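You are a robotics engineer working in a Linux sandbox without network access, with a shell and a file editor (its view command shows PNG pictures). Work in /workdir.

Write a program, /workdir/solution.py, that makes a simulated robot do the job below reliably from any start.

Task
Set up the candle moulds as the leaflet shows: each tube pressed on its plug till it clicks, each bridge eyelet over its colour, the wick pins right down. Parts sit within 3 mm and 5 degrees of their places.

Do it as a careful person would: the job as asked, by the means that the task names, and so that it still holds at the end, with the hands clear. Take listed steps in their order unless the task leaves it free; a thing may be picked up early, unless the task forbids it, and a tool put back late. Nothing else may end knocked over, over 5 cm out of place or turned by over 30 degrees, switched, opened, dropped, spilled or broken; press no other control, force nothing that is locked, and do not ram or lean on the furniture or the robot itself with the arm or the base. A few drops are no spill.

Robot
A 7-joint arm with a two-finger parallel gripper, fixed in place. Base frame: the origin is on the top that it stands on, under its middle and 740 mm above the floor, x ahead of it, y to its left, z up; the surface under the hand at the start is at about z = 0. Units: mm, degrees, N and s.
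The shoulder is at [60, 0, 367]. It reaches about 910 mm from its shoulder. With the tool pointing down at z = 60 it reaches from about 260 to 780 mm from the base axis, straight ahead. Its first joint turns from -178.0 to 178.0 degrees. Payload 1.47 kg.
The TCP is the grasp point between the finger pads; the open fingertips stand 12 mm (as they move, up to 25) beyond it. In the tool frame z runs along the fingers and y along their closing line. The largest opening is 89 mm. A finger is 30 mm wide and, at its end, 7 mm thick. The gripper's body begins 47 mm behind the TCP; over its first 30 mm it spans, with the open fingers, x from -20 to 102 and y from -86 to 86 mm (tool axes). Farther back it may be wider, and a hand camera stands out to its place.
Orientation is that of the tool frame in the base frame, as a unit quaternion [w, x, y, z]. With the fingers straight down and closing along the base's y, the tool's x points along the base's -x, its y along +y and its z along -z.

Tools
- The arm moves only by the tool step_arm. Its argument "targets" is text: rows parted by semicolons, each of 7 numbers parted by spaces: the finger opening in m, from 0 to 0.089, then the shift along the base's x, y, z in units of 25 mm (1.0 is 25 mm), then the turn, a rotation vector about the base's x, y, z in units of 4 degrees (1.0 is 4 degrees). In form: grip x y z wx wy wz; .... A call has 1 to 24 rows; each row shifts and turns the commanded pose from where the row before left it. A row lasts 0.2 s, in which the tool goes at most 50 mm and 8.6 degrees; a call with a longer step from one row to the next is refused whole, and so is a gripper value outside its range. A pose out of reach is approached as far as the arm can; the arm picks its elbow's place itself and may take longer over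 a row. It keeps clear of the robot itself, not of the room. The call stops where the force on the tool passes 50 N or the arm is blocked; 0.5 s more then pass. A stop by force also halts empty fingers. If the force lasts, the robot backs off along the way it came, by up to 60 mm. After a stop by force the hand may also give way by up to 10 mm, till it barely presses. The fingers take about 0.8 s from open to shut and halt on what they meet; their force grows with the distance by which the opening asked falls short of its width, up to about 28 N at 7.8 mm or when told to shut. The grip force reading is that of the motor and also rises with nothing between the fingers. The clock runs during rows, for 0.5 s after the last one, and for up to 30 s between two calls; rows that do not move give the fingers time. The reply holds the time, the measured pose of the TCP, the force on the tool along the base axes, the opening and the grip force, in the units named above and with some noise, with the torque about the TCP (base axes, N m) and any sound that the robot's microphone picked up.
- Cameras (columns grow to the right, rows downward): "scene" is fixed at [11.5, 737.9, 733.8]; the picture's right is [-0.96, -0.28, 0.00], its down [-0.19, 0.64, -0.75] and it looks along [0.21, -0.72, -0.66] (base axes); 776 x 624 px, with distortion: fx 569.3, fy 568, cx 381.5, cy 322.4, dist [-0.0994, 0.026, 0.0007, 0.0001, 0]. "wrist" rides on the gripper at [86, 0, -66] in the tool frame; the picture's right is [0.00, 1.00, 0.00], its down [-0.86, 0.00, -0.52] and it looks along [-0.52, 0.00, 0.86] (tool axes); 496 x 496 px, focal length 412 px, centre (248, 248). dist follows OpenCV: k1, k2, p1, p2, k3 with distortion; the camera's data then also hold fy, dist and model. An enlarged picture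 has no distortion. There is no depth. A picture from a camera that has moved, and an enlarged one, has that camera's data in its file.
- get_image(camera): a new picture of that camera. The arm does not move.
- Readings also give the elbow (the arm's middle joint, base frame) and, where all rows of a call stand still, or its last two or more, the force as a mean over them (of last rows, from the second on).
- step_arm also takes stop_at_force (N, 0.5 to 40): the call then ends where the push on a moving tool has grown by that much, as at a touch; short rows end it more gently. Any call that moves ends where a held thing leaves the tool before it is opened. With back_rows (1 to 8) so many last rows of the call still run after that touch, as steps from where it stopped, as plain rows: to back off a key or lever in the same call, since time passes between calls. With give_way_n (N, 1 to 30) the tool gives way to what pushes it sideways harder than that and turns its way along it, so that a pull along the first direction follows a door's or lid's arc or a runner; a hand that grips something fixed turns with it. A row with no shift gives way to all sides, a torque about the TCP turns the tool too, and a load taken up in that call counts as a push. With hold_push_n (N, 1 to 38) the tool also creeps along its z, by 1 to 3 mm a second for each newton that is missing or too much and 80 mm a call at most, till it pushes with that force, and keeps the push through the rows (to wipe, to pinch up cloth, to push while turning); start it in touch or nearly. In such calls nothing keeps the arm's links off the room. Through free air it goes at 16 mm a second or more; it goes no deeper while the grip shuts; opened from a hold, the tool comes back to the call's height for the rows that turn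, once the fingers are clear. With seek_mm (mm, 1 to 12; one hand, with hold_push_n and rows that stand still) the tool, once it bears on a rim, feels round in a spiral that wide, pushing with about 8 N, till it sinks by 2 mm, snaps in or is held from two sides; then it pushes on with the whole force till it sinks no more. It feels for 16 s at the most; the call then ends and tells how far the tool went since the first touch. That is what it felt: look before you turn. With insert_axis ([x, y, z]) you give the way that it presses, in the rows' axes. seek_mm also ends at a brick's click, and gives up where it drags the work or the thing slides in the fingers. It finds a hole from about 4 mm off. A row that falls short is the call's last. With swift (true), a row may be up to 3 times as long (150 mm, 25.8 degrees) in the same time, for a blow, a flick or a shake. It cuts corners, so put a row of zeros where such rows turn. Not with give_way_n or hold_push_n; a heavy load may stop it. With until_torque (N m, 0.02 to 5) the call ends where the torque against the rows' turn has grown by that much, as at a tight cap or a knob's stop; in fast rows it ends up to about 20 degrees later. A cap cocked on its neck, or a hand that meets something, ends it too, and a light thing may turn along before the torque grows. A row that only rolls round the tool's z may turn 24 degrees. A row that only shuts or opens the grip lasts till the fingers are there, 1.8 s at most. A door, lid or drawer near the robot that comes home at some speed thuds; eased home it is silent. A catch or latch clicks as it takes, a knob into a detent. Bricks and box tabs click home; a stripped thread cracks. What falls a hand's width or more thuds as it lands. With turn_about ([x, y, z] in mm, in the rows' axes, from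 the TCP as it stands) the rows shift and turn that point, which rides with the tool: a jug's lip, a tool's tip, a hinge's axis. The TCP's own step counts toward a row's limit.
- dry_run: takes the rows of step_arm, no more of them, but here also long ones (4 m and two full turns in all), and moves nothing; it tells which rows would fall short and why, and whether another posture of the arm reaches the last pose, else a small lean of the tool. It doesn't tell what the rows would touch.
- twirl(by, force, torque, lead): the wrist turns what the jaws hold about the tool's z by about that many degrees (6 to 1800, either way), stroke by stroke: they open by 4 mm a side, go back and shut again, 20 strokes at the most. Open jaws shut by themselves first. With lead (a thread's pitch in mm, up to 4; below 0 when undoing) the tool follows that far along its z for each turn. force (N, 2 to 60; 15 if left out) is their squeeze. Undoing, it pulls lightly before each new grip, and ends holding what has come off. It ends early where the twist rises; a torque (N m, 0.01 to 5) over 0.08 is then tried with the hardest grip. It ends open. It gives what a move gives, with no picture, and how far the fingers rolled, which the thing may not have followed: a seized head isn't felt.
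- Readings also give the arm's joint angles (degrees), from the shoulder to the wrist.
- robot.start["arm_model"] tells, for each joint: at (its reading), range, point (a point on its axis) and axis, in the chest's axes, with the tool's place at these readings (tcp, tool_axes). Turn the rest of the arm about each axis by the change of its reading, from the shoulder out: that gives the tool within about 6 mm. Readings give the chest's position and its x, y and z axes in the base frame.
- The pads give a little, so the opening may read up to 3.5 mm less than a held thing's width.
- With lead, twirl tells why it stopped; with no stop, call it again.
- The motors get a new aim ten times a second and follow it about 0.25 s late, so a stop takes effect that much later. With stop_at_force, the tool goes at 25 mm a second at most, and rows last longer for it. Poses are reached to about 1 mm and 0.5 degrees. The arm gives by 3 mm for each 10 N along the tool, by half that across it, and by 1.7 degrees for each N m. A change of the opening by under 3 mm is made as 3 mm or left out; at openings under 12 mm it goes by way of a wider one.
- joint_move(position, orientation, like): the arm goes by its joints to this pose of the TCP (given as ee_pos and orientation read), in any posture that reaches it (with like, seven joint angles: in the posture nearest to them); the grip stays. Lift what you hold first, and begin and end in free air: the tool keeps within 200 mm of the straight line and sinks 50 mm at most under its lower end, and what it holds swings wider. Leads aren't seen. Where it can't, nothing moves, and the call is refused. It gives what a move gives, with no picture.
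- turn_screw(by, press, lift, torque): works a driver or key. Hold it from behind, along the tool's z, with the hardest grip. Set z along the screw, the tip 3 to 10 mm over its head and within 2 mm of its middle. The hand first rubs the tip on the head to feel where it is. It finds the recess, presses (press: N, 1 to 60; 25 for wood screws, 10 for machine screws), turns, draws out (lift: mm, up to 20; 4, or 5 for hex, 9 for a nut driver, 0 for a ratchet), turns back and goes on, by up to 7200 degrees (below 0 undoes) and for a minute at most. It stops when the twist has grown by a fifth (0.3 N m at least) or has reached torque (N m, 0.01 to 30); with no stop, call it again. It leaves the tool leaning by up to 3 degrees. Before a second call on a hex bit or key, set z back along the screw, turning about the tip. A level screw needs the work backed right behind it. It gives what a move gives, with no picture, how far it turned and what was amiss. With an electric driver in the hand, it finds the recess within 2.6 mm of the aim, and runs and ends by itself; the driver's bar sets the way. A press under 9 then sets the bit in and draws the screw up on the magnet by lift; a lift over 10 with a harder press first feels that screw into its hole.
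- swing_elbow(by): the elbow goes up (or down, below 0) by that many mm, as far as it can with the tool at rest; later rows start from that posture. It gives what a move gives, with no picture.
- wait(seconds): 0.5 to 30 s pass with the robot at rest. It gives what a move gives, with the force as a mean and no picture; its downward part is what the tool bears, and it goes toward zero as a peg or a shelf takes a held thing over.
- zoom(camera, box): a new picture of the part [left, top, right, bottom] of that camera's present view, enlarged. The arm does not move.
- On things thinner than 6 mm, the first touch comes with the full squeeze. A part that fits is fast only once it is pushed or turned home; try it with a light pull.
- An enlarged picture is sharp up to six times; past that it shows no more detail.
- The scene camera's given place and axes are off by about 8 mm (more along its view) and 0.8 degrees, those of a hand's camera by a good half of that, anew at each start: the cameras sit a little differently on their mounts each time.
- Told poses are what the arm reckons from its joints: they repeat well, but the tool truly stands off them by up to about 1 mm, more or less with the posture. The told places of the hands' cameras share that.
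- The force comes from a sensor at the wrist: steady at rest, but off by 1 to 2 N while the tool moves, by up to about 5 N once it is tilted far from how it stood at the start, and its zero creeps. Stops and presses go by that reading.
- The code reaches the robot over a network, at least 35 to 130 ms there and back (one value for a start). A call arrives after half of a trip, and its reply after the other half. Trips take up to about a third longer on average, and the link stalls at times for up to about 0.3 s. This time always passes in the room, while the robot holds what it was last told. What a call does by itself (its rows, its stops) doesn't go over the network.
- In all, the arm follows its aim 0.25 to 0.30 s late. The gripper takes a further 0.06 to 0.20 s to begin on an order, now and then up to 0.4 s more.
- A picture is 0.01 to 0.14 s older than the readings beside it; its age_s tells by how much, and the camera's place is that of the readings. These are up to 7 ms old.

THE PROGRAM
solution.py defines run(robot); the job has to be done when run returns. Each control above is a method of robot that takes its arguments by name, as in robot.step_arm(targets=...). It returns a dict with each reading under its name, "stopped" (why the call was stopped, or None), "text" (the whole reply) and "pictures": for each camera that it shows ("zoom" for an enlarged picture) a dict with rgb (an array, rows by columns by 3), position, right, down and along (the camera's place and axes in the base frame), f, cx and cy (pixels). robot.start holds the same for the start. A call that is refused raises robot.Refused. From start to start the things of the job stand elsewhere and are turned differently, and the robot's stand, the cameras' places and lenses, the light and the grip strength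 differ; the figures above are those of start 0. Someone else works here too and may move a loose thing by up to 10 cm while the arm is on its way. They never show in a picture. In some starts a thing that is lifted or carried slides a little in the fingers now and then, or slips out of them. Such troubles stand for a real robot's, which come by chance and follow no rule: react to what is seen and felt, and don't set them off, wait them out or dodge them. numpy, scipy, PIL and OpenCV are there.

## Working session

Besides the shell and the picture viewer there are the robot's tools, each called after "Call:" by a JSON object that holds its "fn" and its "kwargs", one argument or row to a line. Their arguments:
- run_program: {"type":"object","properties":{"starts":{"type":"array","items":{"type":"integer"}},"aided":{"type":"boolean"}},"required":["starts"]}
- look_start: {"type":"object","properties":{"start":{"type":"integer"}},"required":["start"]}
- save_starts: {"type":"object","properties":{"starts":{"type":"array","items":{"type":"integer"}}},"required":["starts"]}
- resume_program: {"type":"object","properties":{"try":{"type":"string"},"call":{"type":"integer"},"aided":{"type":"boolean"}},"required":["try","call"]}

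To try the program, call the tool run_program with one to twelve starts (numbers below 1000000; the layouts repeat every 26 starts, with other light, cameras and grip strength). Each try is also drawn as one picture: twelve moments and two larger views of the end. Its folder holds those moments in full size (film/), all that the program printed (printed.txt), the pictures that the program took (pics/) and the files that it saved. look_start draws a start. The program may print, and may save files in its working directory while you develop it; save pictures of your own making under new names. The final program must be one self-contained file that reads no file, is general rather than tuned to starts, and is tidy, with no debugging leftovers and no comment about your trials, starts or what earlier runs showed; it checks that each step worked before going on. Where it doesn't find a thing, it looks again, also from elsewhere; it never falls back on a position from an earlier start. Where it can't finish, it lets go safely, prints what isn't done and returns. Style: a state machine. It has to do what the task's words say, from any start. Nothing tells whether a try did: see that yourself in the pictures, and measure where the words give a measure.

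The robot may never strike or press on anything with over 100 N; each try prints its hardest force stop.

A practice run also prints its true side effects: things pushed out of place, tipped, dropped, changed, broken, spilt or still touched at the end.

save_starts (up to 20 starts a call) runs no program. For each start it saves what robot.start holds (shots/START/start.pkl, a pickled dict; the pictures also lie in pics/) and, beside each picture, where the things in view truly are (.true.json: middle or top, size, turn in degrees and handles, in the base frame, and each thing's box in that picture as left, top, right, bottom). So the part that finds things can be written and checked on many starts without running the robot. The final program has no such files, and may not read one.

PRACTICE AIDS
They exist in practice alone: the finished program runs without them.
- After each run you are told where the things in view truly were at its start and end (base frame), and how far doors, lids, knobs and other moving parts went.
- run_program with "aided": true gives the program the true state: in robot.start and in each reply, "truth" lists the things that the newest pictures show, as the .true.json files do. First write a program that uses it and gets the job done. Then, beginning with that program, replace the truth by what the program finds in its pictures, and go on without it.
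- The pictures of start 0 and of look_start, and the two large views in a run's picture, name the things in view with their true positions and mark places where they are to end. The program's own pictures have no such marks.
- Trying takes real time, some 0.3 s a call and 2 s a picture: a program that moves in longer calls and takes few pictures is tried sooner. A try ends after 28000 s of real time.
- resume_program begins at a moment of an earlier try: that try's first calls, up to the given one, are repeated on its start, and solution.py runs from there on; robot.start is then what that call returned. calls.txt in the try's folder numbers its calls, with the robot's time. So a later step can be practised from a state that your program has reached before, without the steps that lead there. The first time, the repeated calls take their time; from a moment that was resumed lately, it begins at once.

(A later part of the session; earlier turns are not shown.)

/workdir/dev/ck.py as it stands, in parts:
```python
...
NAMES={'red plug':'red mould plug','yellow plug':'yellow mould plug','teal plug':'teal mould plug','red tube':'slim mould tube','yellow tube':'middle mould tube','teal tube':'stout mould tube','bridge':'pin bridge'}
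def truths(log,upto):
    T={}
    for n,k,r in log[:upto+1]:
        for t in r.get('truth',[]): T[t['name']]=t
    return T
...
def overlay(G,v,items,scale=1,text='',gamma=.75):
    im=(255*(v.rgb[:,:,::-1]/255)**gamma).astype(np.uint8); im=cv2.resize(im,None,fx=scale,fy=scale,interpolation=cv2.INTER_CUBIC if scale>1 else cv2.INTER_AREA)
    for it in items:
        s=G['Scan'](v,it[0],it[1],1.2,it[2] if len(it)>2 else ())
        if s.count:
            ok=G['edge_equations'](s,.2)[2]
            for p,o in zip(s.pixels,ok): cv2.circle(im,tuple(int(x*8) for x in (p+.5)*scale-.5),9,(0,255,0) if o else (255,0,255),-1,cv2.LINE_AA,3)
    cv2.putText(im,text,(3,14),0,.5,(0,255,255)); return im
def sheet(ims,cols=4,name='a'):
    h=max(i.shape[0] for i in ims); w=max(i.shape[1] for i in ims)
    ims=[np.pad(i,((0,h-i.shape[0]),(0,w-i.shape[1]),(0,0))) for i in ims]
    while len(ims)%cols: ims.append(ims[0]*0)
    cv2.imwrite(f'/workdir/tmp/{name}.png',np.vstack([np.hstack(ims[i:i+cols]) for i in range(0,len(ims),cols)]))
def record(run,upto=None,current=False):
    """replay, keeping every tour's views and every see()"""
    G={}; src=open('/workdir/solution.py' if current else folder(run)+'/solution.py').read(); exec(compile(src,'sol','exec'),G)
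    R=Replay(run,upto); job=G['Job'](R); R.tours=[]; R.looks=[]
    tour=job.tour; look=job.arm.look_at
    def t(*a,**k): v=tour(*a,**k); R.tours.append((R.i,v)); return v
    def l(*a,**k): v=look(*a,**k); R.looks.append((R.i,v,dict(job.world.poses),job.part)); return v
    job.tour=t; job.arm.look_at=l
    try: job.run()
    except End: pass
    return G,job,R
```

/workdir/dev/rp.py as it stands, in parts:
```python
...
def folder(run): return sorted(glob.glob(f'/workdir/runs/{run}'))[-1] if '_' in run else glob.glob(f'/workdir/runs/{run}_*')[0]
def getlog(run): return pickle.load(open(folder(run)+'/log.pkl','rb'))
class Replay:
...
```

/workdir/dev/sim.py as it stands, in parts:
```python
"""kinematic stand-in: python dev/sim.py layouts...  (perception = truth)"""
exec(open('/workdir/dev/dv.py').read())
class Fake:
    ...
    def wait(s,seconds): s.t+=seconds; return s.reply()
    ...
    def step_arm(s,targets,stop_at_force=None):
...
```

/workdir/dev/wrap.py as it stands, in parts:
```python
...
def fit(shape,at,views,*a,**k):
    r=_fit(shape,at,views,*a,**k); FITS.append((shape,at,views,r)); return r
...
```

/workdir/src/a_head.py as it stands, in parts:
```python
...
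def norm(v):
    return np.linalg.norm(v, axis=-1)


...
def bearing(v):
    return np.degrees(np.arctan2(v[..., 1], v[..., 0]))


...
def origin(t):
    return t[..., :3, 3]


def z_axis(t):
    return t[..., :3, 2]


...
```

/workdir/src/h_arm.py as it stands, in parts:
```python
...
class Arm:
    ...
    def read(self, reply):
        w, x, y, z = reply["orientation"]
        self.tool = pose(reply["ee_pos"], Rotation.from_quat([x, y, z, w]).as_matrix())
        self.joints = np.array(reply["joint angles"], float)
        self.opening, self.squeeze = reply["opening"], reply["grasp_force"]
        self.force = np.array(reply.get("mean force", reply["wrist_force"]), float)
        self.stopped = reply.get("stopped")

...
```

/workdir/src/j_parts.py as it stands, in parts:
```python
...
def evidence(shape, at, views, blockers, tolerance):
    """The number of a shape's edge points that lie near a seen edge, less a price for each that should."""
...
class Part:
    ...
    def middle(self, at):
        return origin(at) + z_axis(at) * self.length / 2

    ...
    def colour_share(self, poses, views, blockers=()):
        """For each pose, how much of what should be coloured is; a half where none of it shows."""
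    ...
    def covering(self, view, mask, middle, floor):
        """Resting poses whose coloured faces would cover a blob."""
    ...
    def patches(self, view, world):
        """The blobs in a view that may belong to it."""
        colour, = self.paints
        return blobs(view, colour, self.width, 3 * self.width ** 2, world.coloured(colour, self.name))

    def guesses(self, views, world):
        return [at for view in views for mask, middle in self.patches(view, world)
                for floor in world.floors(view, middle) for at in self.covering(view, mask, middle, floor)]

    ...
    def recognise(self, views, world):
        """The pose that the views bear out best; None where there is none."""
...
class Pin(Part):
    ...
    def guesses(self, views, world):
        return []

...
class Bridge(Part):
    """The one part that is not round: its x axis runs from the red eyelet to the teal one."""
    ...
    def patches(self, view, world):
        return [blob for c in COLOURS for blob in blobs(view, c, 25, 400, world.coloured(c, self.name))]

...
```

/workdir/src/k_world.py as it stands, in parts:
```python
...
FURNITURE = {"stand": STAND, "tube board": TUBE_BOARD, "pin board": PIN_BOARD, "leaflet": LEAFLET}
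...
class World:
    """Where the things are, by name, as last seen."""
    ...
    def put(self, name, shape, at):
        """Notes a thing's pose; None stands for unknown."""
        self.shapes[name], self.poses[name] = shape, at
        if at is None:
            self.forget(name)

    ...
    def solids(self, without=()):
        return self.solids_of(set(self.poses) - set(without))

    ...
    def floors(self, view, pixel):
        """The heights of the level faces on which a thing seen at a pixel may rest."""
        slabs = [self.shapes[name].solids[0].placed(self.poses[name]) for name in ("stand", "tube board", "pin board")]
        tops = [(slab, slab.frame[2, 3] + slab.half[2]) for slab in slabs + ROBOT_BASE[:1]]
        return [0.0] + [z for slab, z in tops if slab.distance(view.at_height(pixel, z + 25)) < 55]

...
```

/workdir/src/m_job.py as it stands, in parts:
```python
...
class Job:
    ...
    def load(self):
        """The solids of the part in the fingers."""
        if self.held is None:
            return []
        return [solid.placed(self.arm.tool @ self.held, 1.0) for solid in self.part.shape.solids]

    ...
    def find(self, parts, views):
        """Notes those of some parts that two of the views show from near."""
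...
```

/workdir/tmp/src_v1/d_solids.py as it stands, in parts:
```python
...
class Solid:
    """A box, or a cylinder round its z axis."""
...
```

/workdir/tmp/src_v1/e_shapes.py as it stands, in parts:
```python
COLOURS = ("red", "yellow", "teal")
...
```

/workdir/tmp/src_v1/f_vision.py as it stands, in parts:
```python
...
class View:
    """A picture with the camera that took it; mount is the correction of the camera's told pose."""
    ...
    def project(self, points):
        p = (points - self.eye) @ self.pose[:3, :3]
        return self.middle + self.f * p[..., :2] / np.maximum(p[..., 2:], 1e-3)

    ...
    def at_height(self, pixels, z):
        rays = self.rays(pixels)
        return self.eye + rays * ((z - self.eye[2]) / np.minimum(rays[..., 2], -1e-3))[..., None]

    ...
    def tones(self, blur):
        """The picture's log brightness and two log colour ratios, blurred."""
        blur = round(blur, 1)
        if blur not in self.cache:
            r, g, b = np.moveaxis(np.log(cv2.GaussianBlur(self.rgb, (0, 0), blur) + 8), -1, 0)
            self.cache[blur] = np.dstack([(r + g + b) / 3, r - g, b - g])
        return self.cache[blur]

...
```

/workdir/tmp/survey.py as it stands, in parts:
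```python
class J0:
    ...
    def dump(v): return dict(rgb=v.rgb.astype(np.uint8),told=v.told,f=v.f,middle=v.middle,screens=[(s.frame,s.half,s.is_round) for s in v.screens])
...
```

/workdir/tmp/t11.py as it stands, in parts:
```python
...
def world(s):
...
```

```bash
cd /workdir && python dev/tr.py 026_start3 | cut -c1-170 | head -50; python dev/tr.py 026_start5 all | cut -c1-150 | awk 'NR<=100' | grep -v -E "finish_part.*plu|aim|put .*calls=[0-9]$"
```

```text
== 026_start3
17 55s calibrate  mount [3.1, -2.9, 0.4] [0.12 0.33 0.07] stand [462.9, 17.2] -135.2
    ~108 slim mould t [571, 294, 24]->[573, 291, 24] tilt 90 hand 72 (107)
127 158s let_go red plug [1.00 d[0.4,0.6,1.0] r0.3]
169 215s let_go yellow plu [0.99 d[0.5,0.6,0.7] r0.2]
213 268s aim teal plug [0.91 d[0.2,-0.0,0.6] r0.5]
257 331s aim yellow tub [0.99 d[0.4,-0.2,-0.1] r0.2]
267 347s let_go yellow tub [0.97 d[0.3,0.5,1.9] r0.1]
  !281 heard snap F=[0.2, -0.1, 1.9]
  !334 heard snap F=[0.2, 0.8, 2.7]
380 499s aim red tube [0.93 d[0.2,1.0,-1.7] r1.2]
  !421 heard snap F=[0.1, -0.3, 0.4]
465 624s let_go bridge [0.91 d[0.1,0.5,0.7] r0.1]
528 737s carry pin for th [0.80 d[0.4,0.6,-0.3] r0.6]
549 756s let_go pin for th [0.94 d[0.2,-0.4,0.2] r0.2]
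568 797s carry pin for th [0.84 d[0.0,0.8,-0.1] r0.4]
593 841s inspect pin for th TROUBLE the stand was not found [0.45 d[-0.1,0.7,0.0] r0.0] [0.43 d[0.8,-0.2,0.0] r0.3] [0.27 d[1.4,-2.7,0.0] r0.7]
621 868s inspect pin for th TROUBLE the stand was not found [0.42 d[0.2,0.3,0.0] r0.0] [0.42 d[1.1,-0.5,0.0] r0.2] [0.21 d[-1.7,-2.3,0.0] r0.4]
647 895s inspect pin for th TROUBLE the stand was not found [0.43 d[0.1,0.3,0.0] r0.3] [0.43 d[1.0,-0.6,0.0] r0.5] [0.21 d[4.2,3.6,0.0] r0.4]
674 924s inspect pin for th TROUBLE the stand was not found [0.39 d[-1.1,0.3,-0.0] r0.0] [0.40 d[-0.1,-0.5,-0.0] r0.1] [0.22 d[-6.4,-6.6,-0.0] r0.1]
701 952s inspect pin for th TROUBLE the stand was not found [0.43 d[-0.3,0.7,0.0] r0.0] [0.43 d[0.7,-0.1,0.0] r0.1] [0.25 d[-5.6,-4.3,0.0] r2.1]
728 979s inspect pin for th TROUBLE the stand was not found [0.42 d[0.1,0.2,0.0] r0.3] [0.42 d[1.0,-0.7,0.0] r0.4] [0.21 d[4.5,3.8,-0.0] r0.3]
755 1008s inspect pin for th TROUBLE the stand was not found [0.37 d[-0.6,-0.2,0.0] r0.2] [0.38 d[1.2,-0.1,0.0] r0.3] [0.00 d[1.5,-4.7,-0.0] r2.9]
782 1035s inspect pin for th TROUBLE the stand was not found [0.41 d[-0.2,-0.4,0.0] r0.2] [0.41 d[0.7,-1.2,0.0] r0.3] [0.24 d[-2.4,-2.5,-0.0] r0.3]
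809 1063s inspect pin for th TROUBLE the stand was not found [0.41 d[-0.4,-0.4,0.0] r0.2] [0.40 d[1.2,-0.3,-0.0] r0.2] [0.23 d[4.6,4.0,-0.0] r0.4]
FINAL  red:1,0 yel:1,0 tea:1,0 sli:1,0 mid:1,0 sto:1,0 pin:1,0 pin:2,-1 pin:1,-1 pin:1,-1
end 1067s real 1554s calls 835
== 026_start5
1 20s survey
18 55s calibrate  mount [3.0, -4.9, 1.2] [ 0.36 -0.11 -0.03] stand [280.7, -0.4] -74.5
49 97s take_stock  missing ['red tube']
91 212s search red tube
220 238s reach teal tube [0.94 d[-0.8,0.5,1.3] r0.7]
230 255s take teal tube park open=48.1 lean=45
    ~239 slim mould t [148, 317, 24]->[148, 314, 24] tilt 90 hand 199 (238)
    ~239 middle mould [224, 289, 28]->[220, 289, 28] tilt 90 hand 123 (238)
241 292s carry teal tube
280 308s let_go teal tube TROUBLE the teal tube is not where it should be [0.98 d[0.3,-0.3,0.7] r1.0] [0.98 d[-0.0,-0.3,0.6] r1.2]
283 312s get_free teal tube
285 373s search teal tube
367 388s reach teal plug [0.94 d[-0.0,1.8,0.7] r0.4]
376 403s take teal plug open=50.7 lean=1
385 420s carry teal plug [0.77 d[0.5,-0.4,0.6] r0.2]
409 437s let_go teal plug [0.91 d[0.3,-0.3,0.7] r0.2]
412 445s reach yellow plu [0.97 d[-0.3,0.9,-0.2] r0.7] [0.98 d[-4.1,0.2,0.7] r0.5]
419 462s take yellow plu open=42.9 lean=1
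430 480s carry yellow plu [0.93 d[-0.0,0.8,0.2] r0.1]
446 506s put yellow plu h=0.3 calls=19
465 510s let_go yellow plu [0.97 d[-0.0,0.3,1.3] r0.3]
468 522s reach red plug [0.98 d[0.5,0.4,-0.0] r0.3]
477 539s take red plug open=34.8 lean=1
488 567s carry red plug [0.89 d[-0.4,0.8,0.5] r0.0]
519 583s let_go red plug [0.96 d[0.6,0.7,1.1] r0.7]
522 596s reach red tube [0.92 d[1.0,-1.9,0.2] r0.4] [0.32 d[0.0,-2.9,-1.4] r0.3]
533 613s take red tube open=31.1 lean=15
544 645s carry red tube [0.89 d[0.4,-0.3,-0.4] r0.1]
577 661s let_go red tube [0.98 d[0.2,-0.6,2.3] r0.1]
580 686s finish_part red tube [0.99 d[0.5,-0.3,0.2] r0.2]
  !592 heard snap F=[-1.8, 1.2, 7.8]
    ~592 slim mould t [263, 67, 70]->[267, 66, 70] tilt 5 hand 62 (591)
    ~593 slim mould t [267, 66, 70]->[263, 67, 69] tilt 0 hand 64 (592)
596 696s reach yellow tub TROUBLE the yellow tube is not where it should be [0.51 d[0.3,-3.7,-1.6] r0.5]
602 700s get_free yellow tub
604 722s search yellow tub
629 735s reach yellow tub [0.94 d[-0.0,0.1,1.5] r0.4]
637 752s take yellow tub open=28.5 lean=30 TROUBLE the arm stopped on its way: stopped in row 5: the held thing left the tool; the commanded pose is n
  !647 step_arm stopped: stopped in row 5: the held thing left the tool; the commanded pose is now the measured one
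    ~647 middle mould [220, 289, 28]->[277, 300, 28] tilt 90 hand 70 (646)
648 760s get_free yellow tub
    ~648 middle mould [277, 300, 28]->[345, 306, 28] tilt 90 hand 90 (647)
    ~649 middle mould [345, 306, 28]->[561, 325, 20] tilt 90 hand 145 (648)
  !650 heard thud, thud F=[0.1, -0.5, 0.2]
    ~650 middle mould [561, 325, 20]->[491, 857, -704] tilt 3 hand 369 (649)
652 781s inspect yellow tub [0.57 d[-0.2,-0.1,-0.0] r0.1] [0.57 d[1.5,-0.5,-0.0] r0.6] [0.27 d[1.7,-1.5,-0.0] r0.6] [0.63 d[-0.1,0.3,-0.3] r0.7] [0.62
677 913s search yellow tub
836 1006s search yellow tub
961 1054s search yellow tub
1022 1281s search teal tube
  !refused joint_move it found no way there; nothing moved
  !refused joint_move it found no way there; nothing moved
  !refused joint_move it found no way there; nothing moved
  !refused joint_move it found no way there; nothing moved
  !refused joint_move it found no way there; nothing moved
  !refused joint_move it found no way there; nothing moved
  !refused joint_move it found no way there; nothing moved
  !refused joint_move it found no way there; nothing moved
1272 1297s reach teal tube TROUBLE the teal tube is not where it should be [0.95 d[0.2,0.1,0.4] r0.4]
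1281 1301s get_free teal tube
1283 1390s search teal tube
1393 1624s search teal tube
  !refused joint_move it found no way there; nothing moved
  !refused joint_move it found no way there; nothing moved
  !refused joint_move it found no way there; nothing moved
  !refused joint_move it found no way there; nothing moved
  !refused joint_move it found no way there; nothing moved
  !refused joint_move it found no way there; nothing moved
  !refused joint_move it found no way there; nothing moved
  !refused joint_move it found no way there; nothing moved
  !refused joint_move it found no way there; nothing moved
  !refused joint_move it found no way there; nothing moved
  !refused joint_move it found no way there; nothing moved
  !refused joint_move it found no way there; nothing moved
1654 1840s search teal tube
  !refused joint_move it found no way there; nothing moved
  !refused joint_move it found no way there; nothing moved
  !refused joint_move it found no way there; nothing moved
  !refused joint_move it found no way there; nothing moved
  !refused joint_move it found no way there; nothing moved
  !refused joint_move it found no way there; nothing moved
  !refused joint_move it found no way there; nothing moved
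  !refused joint_move it found no way there; nothing moved
1903 1852s reach teal tube TROUBLE the teal tube is not where it should be [0.98 d[-0.6,-0.6,0.3] r0.7]
1910 1856s get_free teal tube
1912 1946s search teal tube
2021 2179s search teal tube
```

View /workdir/runs/026_start5/film.png

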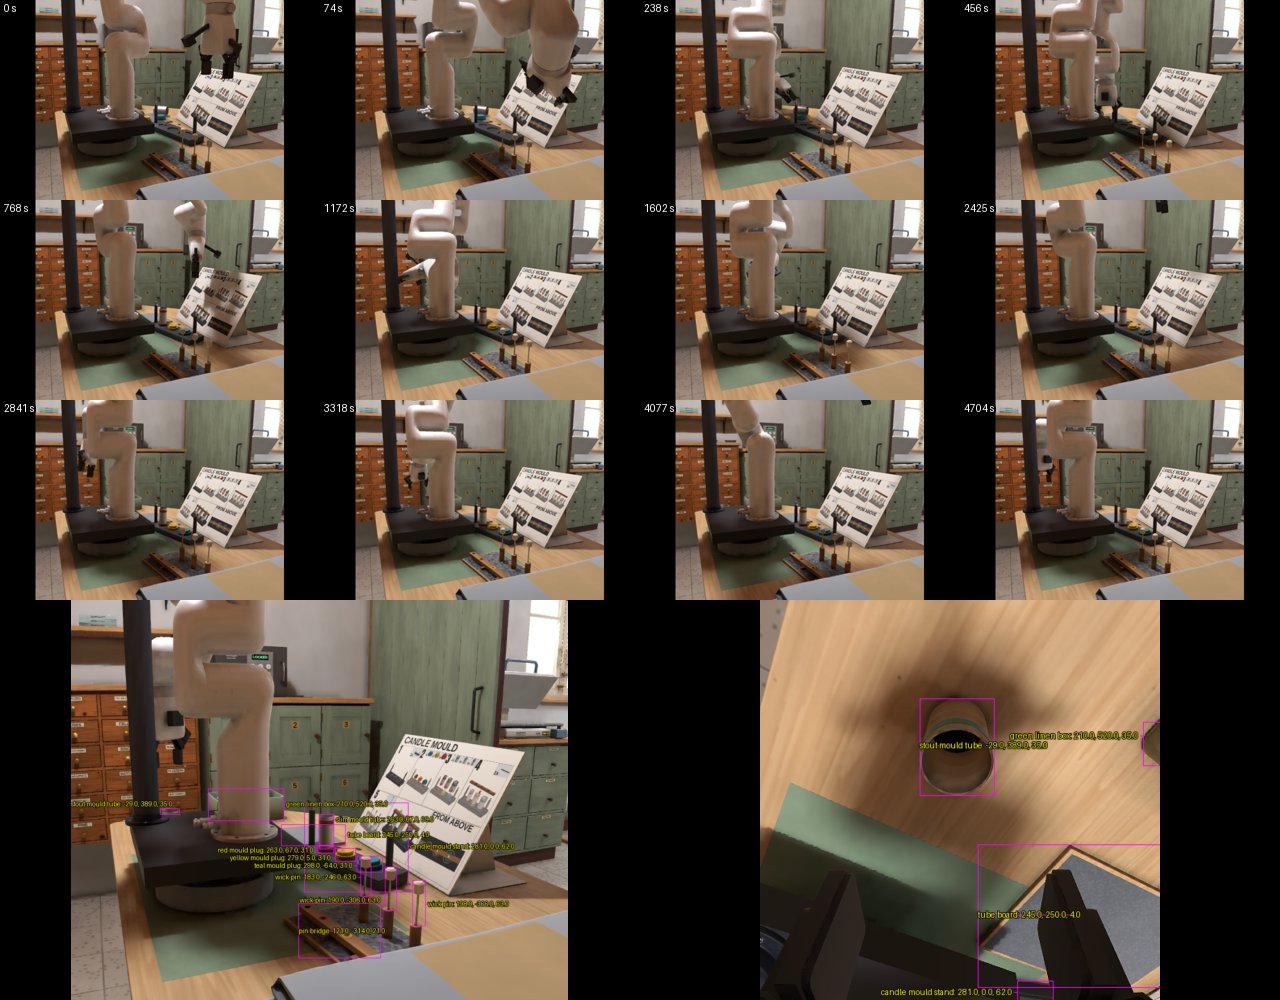

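```bash
cd /workdir && cat > tmp/c2.py <<'E'
import sys; sys.path.insert(0,'/workdir/dev')
from ck import *
G,job,R=record('026_start5',648)
log=R.log
for i in range(638,651):
    n,k,r=log[i]
    if 'ee_pos' in r:
        t=[t for t in r['truth'] if t['name']=='middle mould tube']
        print(i,n,r['time_s'],r['ee_pos'],r['opening'],r['grasp_force'],r['wrist_force'],t and (t[0]['centre'],t[0]['yaw'],t[0]['tilt']))
p=job.tubes['yellow']; H=job.held; print('held',H.round(2),'tip',G['finger_reach'](40),'middle in tool',p.middle(H))
ims=[]
for i,v,poses,part in R.looks:
    if 279<i<284 or 595<i<603 or 628<i<638:
        at=poses[part.name]; at,a=part.fit(at,[v],1.4,2.5); s=400/v.size[0]
        ims.append(overlay(G,v,[(part.shape,at)],s,f'{i} {a:.2f} col {part.colour_share(at[None],[v])[0]:.2f}',1.0))
for i,V in R.tours:
    if 60<i<95:
        for v in V: ims.append(overlay(G,v,[],400/v.size[0],str(i),1.0))
sheet(ims[:8],4); pickle.dump([(i,[(v.rgb.astype(np.uint8),v.pose,v.f,v.middle) for v in V]) for i,V in R.tours],open('tmp/tours5.pkl','wb'))
E
python tmp/c2.py 2>&1 | tail -22
```

```text
Setback: the teal tube is not where it should be
Setback: the yellow tube is not where it should be
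Setback: the arm stopped on its way: stopped in row 5: the held thing left the tool; the commanded pose is now the measured one
638 step_arm 737.6 [210.8, 352.2, 107.3] 55.5 0.1 [-0.2, -0.4, 0.1] ([220.0, 289.0, 28.0], -172.0, 90)
639 step_arm 738.8 [210.9, 352.4, 106.3] 55.5 0.1 [0.0, -0.2, 0.1] ([220.0, 289.0, 28.0], -172.0, 90)
640 step_arm 740.0 [211.1, 353.2, 107.4] 55.5 0.0 [-0.3, -0.4, 0.4] ([220.0, 289.0, 28.0], -172.0, 90)
641 step_arm 743.7 [217.1, 317.2, 46.7] 55.5 0.1 [-0.1, -0.2, 0.4] ([220.0, 289.0, 28.0], -172.0, 90)
642 step_arm 745.1 [217.0, 317.4, 46.9] 55.5 0.0 [-0.3, -0.2, 0.3] ([220.0, 289.0, 28.0], -172.0, 90)
643 step_arm 746.4 [216.3, 318.0, 47.0] 55.5 0.2 [-0.1, -0.7, 0.2] ([220.0, 289.0, 28.0], -172.0, 90)
644 step_arm 747.6 [216.4, 318.1, 45.8] 55.5 0.0 [-0.1, -0.4, 0.3] ([220.0, 289.0, 28.0], -172.0, 90)
645 step_arm 748.8 [214.9, 317.3, 46.7] 55.5 0.0 [-0.1, -0.2, 0.4] ([220.0, 289.0, 28.0], -172.0, 90)
646 step_arm 750.4 [214.9, 317.4, 46.7] 39.2 27.6 [-0.2, -0.1, 0.7] ([219.0, 288.0, 28.0], -172.0, 90)
647 step_arm 752.3 [214.8, 317.6, 91.2] 28.5 0.0 [-0.1, -0.4, 0.1] ([277.0, 300.0, 28.0], 6.0, 90)
648 wait 753.3 [214.8, 317.5, 91.1] 28.5 0.0 [0.1, -0.4, 0.0] ([345.0, 306.0, 28.0], -175.0, 90)
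649 step_arm 754.8 [214.8, 317.5, 91.1] 50.3 0.1 [-0.1, -0.5, 0.0] ([561.0, 325.0, 20.0], -175.0, 90)
650 step_arm 757.6 [211.0, 342.2, 134.9] 50.3 0.0 [0.1, -0.5, 0.2] ([491.0, 857.0, -704.0], 85.0, 3)
held [[ 0.01  0.5  -0.87 47.34]
 [ 1.   -0.    0.01 -1.31]
 [ 0.   -0.87 -0.5  47.23]
 [ 0.    0.    0.    1.  ]] tip 24.148774341229917 middle in tool [17.   -1.1  29.78]
```

View /workdir/tmp/a.png

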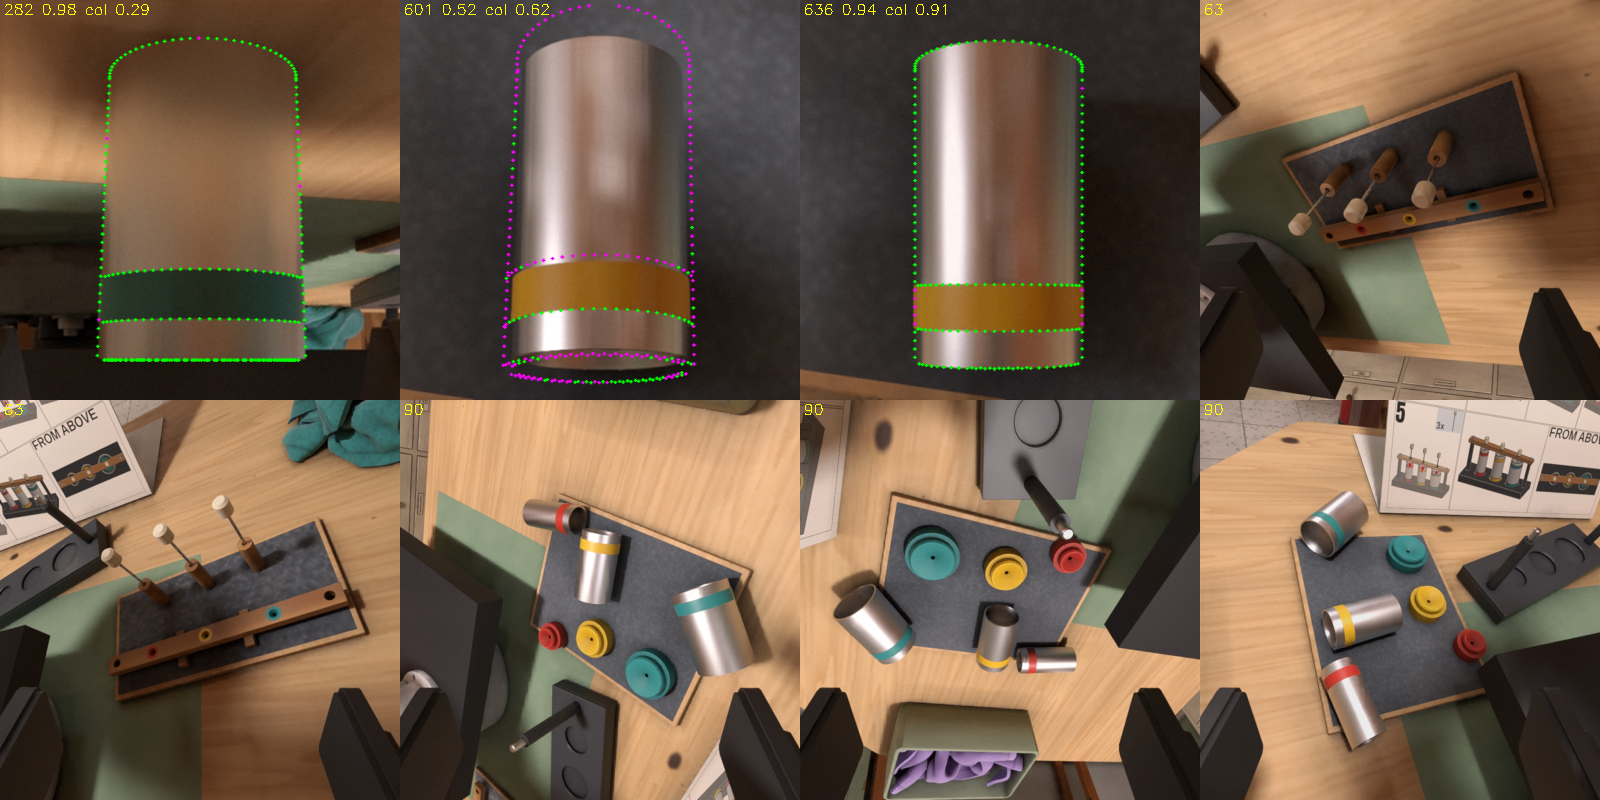

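```bash
cd /workdir && cat > solution.py <<'E'
import numpy as np
def show(r,tag):
    t=[t for t in r.get('truth',[]) if t['name']=='middle mould tube']
    print(tag,r['time_s'],r['ee_pos'][2],r['opening'],r['grasp_force'],t and (t[0]['centre'],t[0]['tilt']),(r.get('stopped') or '')[:30])
def run(robot):
    for i in range(9):
        r=robot.step_arm(targets='0.028 0 0 0.2 0 0 0;0.028 0 0 0.2 0 0 0'); show(r,i)
        if r['grasp_force']<5: break
    for i in range(2): show(robot.wait(seconds=1),'w')
E
sed -n '644,650p' runs/026_start5/calls.txt | cut -c1-110
```

```text
644 747.6 s step_arm
645 748.8 s step_arm
646 750.4 s step_arm
647 752.3 s step_arm
648 753.3 s wait
649 754.8 s step_arm
650 757.6 s step_arm
```

Call:
{"fn": "resume_program", "kwargs": {
  "try": "026_start5",
  "call": 646,
  "aided": true
}}

```text
start 5: the program ran to its end; ended at 758 s after 6 calls; force stops 0; side effects: none; picture: runs/027_start5/film.png
truly, at the start (base frame, mm): candle mould stand middle [281.0, 0.0, 62.0], turned -74.0 degrees; wick pin middle [183.0, -246.0, 63.0], turned -83.0 degrees; yellow mould plug middle [240.0, 205.0, 19.0], turned -90.0 degrees; wick pin middle [190.0, -306.0, 63.0], turned -83.0 degrees; teal mould plug middle [315.0, 205.0, 19.0], turned -90.0 degrees; wick pin middle [198.0, -366.0, 63.0], turned -83.0 degrees; pin bridge middle [121.0, -314.0, 21.0], turned -83.0 degrees; middle mould tube middle [224.0, 289.0, 28.0], turned -172.0 degrees; stout mould tube middle [355.0, 289.0, 32.0], turned 43.0 degrees; pin board middle [156.0, -309.0, 27.0], turned -83.0 degrees; teal t-shirt middle [390.0, -513.0, 30.0], its own corners (two of the hem, then the upper outer ends) [[336.0, -529.0, 1.0], [349.0, -467.0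, 1.0], [372.0, -417.0, 1.0], [435.0, -531.0, 1.0]], the middle of its top edge [378.0, -462.0, 33.0], 21% lying open
truly, at the end (base frame, mm): candle mould stand middle [281.0, 0.0, 62.0], turned -74.0 degrees; red mould plug middle [263.0, 67.0, 31.0], turned -10.0 degrees; wick pin middle [183.0, -246.0, 63.0], turned -83.0 degrees; yellow mould plug middle [279.0, 5.0, 31.0], turned -96.0 degrees; wick pin middle [190.0, -306.0, 63.0], turned -83.0 degrees; teal mould plug middle [298.0, -64.0, 31.0], turned 160.0 degrees; wick pin middle [198.0, -366.0, 63.0], turned -83.0 degrees; pin bridge middle [121.0, -314.0, 21.0], turned -83.0 degrees; slim mould tube middle [263.0, 67.0, 69.0], turned 116.0 degrees; middle mould tube middle [212.0, 291.0, 28.0], turned -172.0 degrees; stout mould tube middle [-29.0, 389.0, 35.0], turned 106.0 degrees; tube board middle [245.0, 250.0, 4.0], turned -90.0 degrees; green linen box middle [210.0, 520.0, 35.0], turned -90.0 degrees; leaflet middle [490.0, -1.0, 133.0], turned -92.0 degrees
0 751.5 56.3 39.2 28.0 ([219.0, 288.0, 37.0], 90) 
1 752.5 66.7 39.2 27.9 ([219.0, 288.0, 48.0], 90) 
2 753.5 76.3 39.2 27.8 ([219.0, 288.0, 56.0], 88) 
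3 754.8 86.7 28.5 0.1 ([212.0, 291.0, 28.0], 90) stopped in row 2: the held thi
w 756.4 86.7 28.5 0.0 ([212.0, 291.0, 28.0], 90) 
w 757.9 86.7 28.5 0.1 ([212.0, 291.0, 28.0], 90)
```

```bash
cd /workdir && cat > solution.py <<'E'
import numpy as np
from scipy.spatial.transform import Rotation
def show(r,tag):
    t=[t for t in r.get('truth',[]) if t['name']=='middle mould tube']
    print(tag,r['time_s'],r['ee_pos'][2],r['opening'],r['grasp_force'],t and (t[0]['centre'],t[0]['tilt']),(r.get('stopped') or '')[:30])
def run(robot):
    w,x,y,z=robot.start['orientation']; a=Rotation.from_quat([x,y,z,w]).as_matrix()[:,2]*10/25
    robot.step_arm(targets='0.056 %f %f %f 0 0 0;0.056 0 0 0 0 0 0'%tuple(a))
    show(robot.step_arm(targets=';'.join(['0.037 0 0 0 0 0 0']*3)),'g')
    for i in range(9):
        r=robot.step_arm(targets='0.037 0 0 0.2 0 0 0;0.037 0 0 0.2 0 0 0'); show(r,i)
        if r['grasp_force']<5: break
    for i in range(2): show(robot.wait(seconds=1),'w')
E
```

```text
(no output)
```

Call:
{"fn": "resume_program", "kwargs": {
  "try": "026_start5",
  "call": 645,
  "aided": true
}}

```text
start 5: the program ran to its end; ended at 759 s after 8 calls; force stops 0; side effects: none; picture: runs/028_start5/film.png
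truly, at the start (base frame, mm): candle mould stand middle [281.0, 0.0, 62.0], turned -74.0 degrees; wick pin middle [183.0, -246.0, 63.0], turned -83.0 degrees; yellow mould plug middle [240.0, 205.0, 19.0], turned -90.0 degrees; wick pin middle [190.0, -306.0, 63.0], turned -83.0 degrees; teal mould plug middle [315.0, 205.0, 19.0], turned -90.0 degrees; wick pin middle [198.0, -366.0, 63.0], turned -83.0 degrees; pin bridge middle [121.0, -314.0, 21.0], turned -83.0 degrees; middle mould tube middle [224.0, 289.0, 28.0], turned -172.0 degrees; stout mould tube middle [355.0, 289.0, 32.0], turned 43.0 degrees; pin board middle [156.0, -309.0, 27.0], turned -83.0 degrees; teal t-shirt middle [390.0, -513.0, 30.0], its own corners (two of the hem, then the upper outer ends) [[336.0, -529.0, 1.0], [349.0, -467.0, 1.0], [372.0, -417.0, 1.0], [435.0, -531.0, 1.0]], the middle of its top edge [378.0, -462.0, 33.0], 21% lying open
truly, at the end (base frame, mm): candle mould stand middle [281.0, 0.0, 62.0], turned -74.0 degrees; red mould plug middle [263.0, 67.0, 31.0], turned -10.0 degrees; wick pin middle [183.0, -246.0, 63.0], turned -83.0 degrees; yellow mould plug middle [279.0, 5.0, 31.0], turned -96.0 degrees; wick pin middle [190.0, -306.0, 63.0], turned -83.0 degrees; teal mould plug middle [298.0, -64.0, 31.0], turned 160.0 degrees; wick pin middle [198.0, -366.0, 63.0], turned -83.0 degrees; pin bridge middle [121.0, -314.0, 21.0], turned -83.0 degrees; slim mould tube middle [263.0, 67.0, 69.0], turned 116.0 degrees; middle mould tube middle [218.0, 292.0, 28.0], turned -172.0 degrees; stout mould tube middle [-29.0, 389.0, 35.0], turned 106.0 degrees; tube board middle [245.0, 250.0, 4.0], turned -90.0 degrees; green linen box middle [210.0, 520.0, 35.0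], turned -90.0 degrees; leaflet middle [490.0, -1.0, 133.0], turned -92.0 degrees
g 751.9 37.7 39.2 16.5 ([219.0, 288.0, 28.0], 90) 
0 752.9 48.3 39.2 16.3 ([219.0, 289.0, 38.0], 90) 
1 754.0 57.9 39.2 16.7 ([219.0, 288.0, 48.0], 90) 
2 755.0 67.6 39.2 16.6 ([219.0, 289.0, 56.0], 88) 
3 756.2 78.0 35.5 0.1 ([218.0, 292.0, 28.0], 90) stopped in row 2: the held thi
w 757.7 77.9 35.5 0.0 ([218.0, 292.0, 28.0], 90) 
w 759.3 77.9 35.5 0.0 ([218.0, 292.0, 28.0], 90)
```

```bash
cd /workdir
cat > tmp/c3.py <<'E'
import sys; sys.path.insert(0,'/workdir/dev')
from ck import *
run=sys.argv[1]; G={}; exec(compile(open(folder(run)+'/solution.py').read(),'sol','exec'),G)
R=Replay(run,int(sys.argv[2])); job=G['Job'](R); put=job.world.put; import copy
def p(name,shape,at):
    put(name,shape,at); t=truths(R.log,R.i).get(NAMES.get(name)); part=[q for q in job.parts if q.name==name]
    if t and part:
        e=None if at is None else (part[0].middle(at)-t['centre']).round(1)
        if e is None or np.linalg.norm(e)>2.5: print(R.i,name,e,sys._getframe(2).f_code.co_name)
job.world.put=p; find=job.find
def f(parts,views):
    pickle.dump((dict(job.world.poses),[(v.rgb.astype(np.uint8),v.pose,v.f,v.middle,[(s.frame,s.half,s.is_round) for s in v.screens]) for v in views]),open(f'/workdir/tmp/find_{R.i}.pkl','wb')); print('find',R.i,[q.name for q in parts]); find(parts,views)
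job.find=f
try: job.run()
except End: pass
E
python tmp/c3.py 026_start5 630 | cut -c1-150
```

```text
find 63 ['bridge']
find 90 ['red plug', 'yellow plug', 'teal plug', 'red tube', 'yellow tube', 'teal tube']
find 114 ['red tube']
find 175 ['red tube']
find 197 ['red tube']
find 219 ['red tube']
Setback: the teal tube is not where it should be
find 307 ['teal tube']
find 366 ['teal tube']
Setback: the yellow tube is not where it should be
find 628 ['yellow tube', 'teal tube']
```

```bash
cd /workdir && cat > dev/fd.py <<'E'
exec(open('/workdir/dev/dv.py').read())
def loadfind(f):
    P,L=pickle.load(open(f,'rb')); V=[]
    for rgb,T,fo,mid,sc in L: V.append(View(dict(rgb=rgb,position=T[:3,3],right=T[:3,0],down=T[:3,1],along=T[:3,2],f=fo,cx=mid[0]+.5,cy=mid[1]+.5),None,[Solid(*s) for s in sc]))
    W=World(); parts={p.name:p for p in [k(c) for k in (Plug,Tube,Pin) for c in COLOURS]+[Bridge()]}
    for n,at in P.items(): W.put(n,FURNITURE[n] if n in FURNITURE else parts[n].shape,at)
    return W,V,parts
E
cat > tmp/c4.py <<'E'
exec(open('/workdir/dev/fd.py').read())
W,V,parts=loadfind('tmp/find_90.pkl')
for n in ['red plug','yellow plug','teal plug']: W.put(n,parts[n].shape,parts[n].recognise(V,W))
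p=parts['red tube']; bl=W.solids([p.name]); P=np.array(p.guesses(V,W)); print(len(P))
sh=p.colour_share(P,V,bl); e=norm(p.middle(P)-[148,317,24]); ev=np.array([evidence(p.shape,a,V,bl,1.5) for a in P])
for i in list(np.argsort(e)[:4])+list(np.argsort(-ev)[:4]):
    at,a=p.fit(P[i],V,3.5,5,bl); print(e[i].round(1),sh[i].round(2),ev[i].round(),z_axis(P[i]),'->',p.middle(at),z_axis(at),round(a,2))
print(p.recognise(V,W))
W,V,parts=loadfind('tmp/find_366.pkl'); a=W.poses['yellow tube']; print(parts['yellow tube'].middle(a),z_axis(a))
W,V,parts=loadfind('tmp/find_307.pkl'); p=parts['teal tube']; print([len(list(p.patches(v,W))) for v in V])
ims=[]
for v in V:
    px=v.project(np.array([-29,389,45.])).astype(int); c=(slice(max(0,px[1]-130),px[1]+130),slice(max(0,px[0]-130),px[0]+130))
    ims+=[v.rgb[c][...,::-1].astype(np.uint8),cv2.applyColorMap(np.clip(128-v.tones(.8)[c][...,1]*300,0,255).astype(np.uint8),cv2.COLORMAP_JET)]
sheet(ims,6)
E
python tmp/c4.py; cat > tmp/c5.py <<'E'
import sys; sys.path.insert(0,'/workdir/dev')
from rp import *
log=getlog('026_start5')
for i in range(596,603):
    n,k,r=log[i]; print(i,n,r.get('time_s'),r.get('ee_pos'),[(t['centre'],t['yaw']) for t in r['truth'] if t['name'].startswith('middle')],[(np.round(p['position'],1),p.get('age_s')) for p in r.get('pictures',{}).values()])
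E
python tmp/c5.py
```

```text
62
8.4 0.66 128.0 [0.99 0.13 0.  ] -> [149.25 316.53  21.34] [0.98 0.21 0.08] 0.48
8.4 0.61 90.0 [1. 0. 0.] -> [149.07 319.39  16.86] [1.   0.   0.05] 0.3
9.8 0.61 55.0 [0.97 0.26 0.  ] -> [149.29 316.5   21.23] [0.98 0.21 0.08] 0.47
9.9 0.55 35.0 [ 0.99 -0.13  0.  ] -> [149.04 319.38  16.69] [1.   0.   0.05] 0.31
8.4 0.66 128.0 [0.99 0.13 0.  ] -> [149.25 316.53  21.34] [0.98 0.21 0.08] 0.48
10.0 0.39 98.0 [0.99 0.13 0.  ] -> [139.9  314.98  15.7 ] [ 0.98  0.18 -0.03] 0.44
8.4 0.61 90.0 [1. 0. 0.] -> [149.07 319.39  16.86] [1.   0.   0.05] 0.3
46.7 0.66 74.0 [-0.99 -0.13  0.  ] -> [193.32 322.33  16.25] [-0.99 -0.16  0.03] 0.28
None
[224.1  288.67  27.86] [-0.15  0.99 -0.  ]
[0, 1, 0]
596 joint_move 688.9 [333.8, 173.5, 187.8] [([220.0, 289.0, 28.0], -172.0)] []
597 joint_move 691.2 [209.2, 362.5, 91.0] [([220.0, 289.0, 28.0], -172.0)] []
598 wait 692.8 [209.4, 362.2, 91.2] [([220.0, 289.0, 28.0], -172.0)] []
599 step_arm 694.0 [209.4, 362.2, 91.2] [([220.0, 289.0, 28.0], -172.0)] []
600 step_arm 695.7 [209.4, 362.2, 91.2] [([220.0, 289.0, 28.0], -172.0)] []
601 zoom None None [([220.0, 289.0, 28.0], -172.0)] [(array([211.3, 348.2, 200.1]), 0.045)]
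602 wait 696.9 [209.4, 362.2, 91.2] [([220.0, 289.0, 28.0], -172.0)] []
```

View /workdir/tmp/a.png

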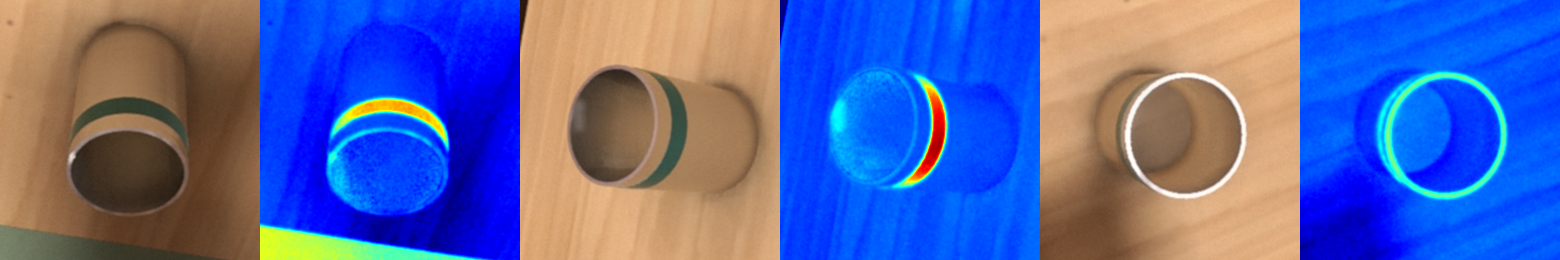

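```bash
cd /workdir && cat > tmp/c4.py <<'E'
exec(open('/workdir/dev/fd.py').read())
W,V,parts=loadfind('tmp/find_90.pkl'); print({n:(origin(a).round().tolist(),round(bearing(a[:3,0]))) for n,a in W.poses.items() if n in FURNITURE})
for n in ['red plug','yellow plug','teal plug']: W.put(n,parts[n].shape,parts[n].recognise(V,W))
p=parts['red tube']
for v in V:
    for m,mid in p.patches(v,W):
        print(v.at_height(mid,30).round(),m.sum(),[(f,len(c:=p.covering(v,m,mid,f)),c[:,2,3].round(1)[:3]) for f in W.floors(v,mid)])
E
python tmp/c4.py
```

```text
{'stand': ([281.0, -0.0, 0.0], -75), 'tube board': ([185.0, 645.0, 0.0], 90), 'pin board': ([157.0, -310.0, -0.0], -83), 'leaflet': ([387.0, 3.0, 0.0], -93)}
[165. 321.  30.] 1394.0 [(0.0, 8, array([16., 16., 16.]))]
[169. 316.  30.] 1125.0 [(0.0, 12, array([16., 16., 16.]))]
[248. 542.  30.] 132.0 [(0.0, 0, array([], dtype=float64)), (np.float64(8.000000026726322), 0, array([], dtype=float64))]
[608. 217.  30.] 1497.0 [(0.0, 30, array([16., 16., 16.]))]
[613. 173.  30.] 1059.0 [(0.0, 0, array([], dtype=float64))]
[171. 322.  30.] 2565.0 [(0.0, 12, array([16., 16., 16.]))]
```

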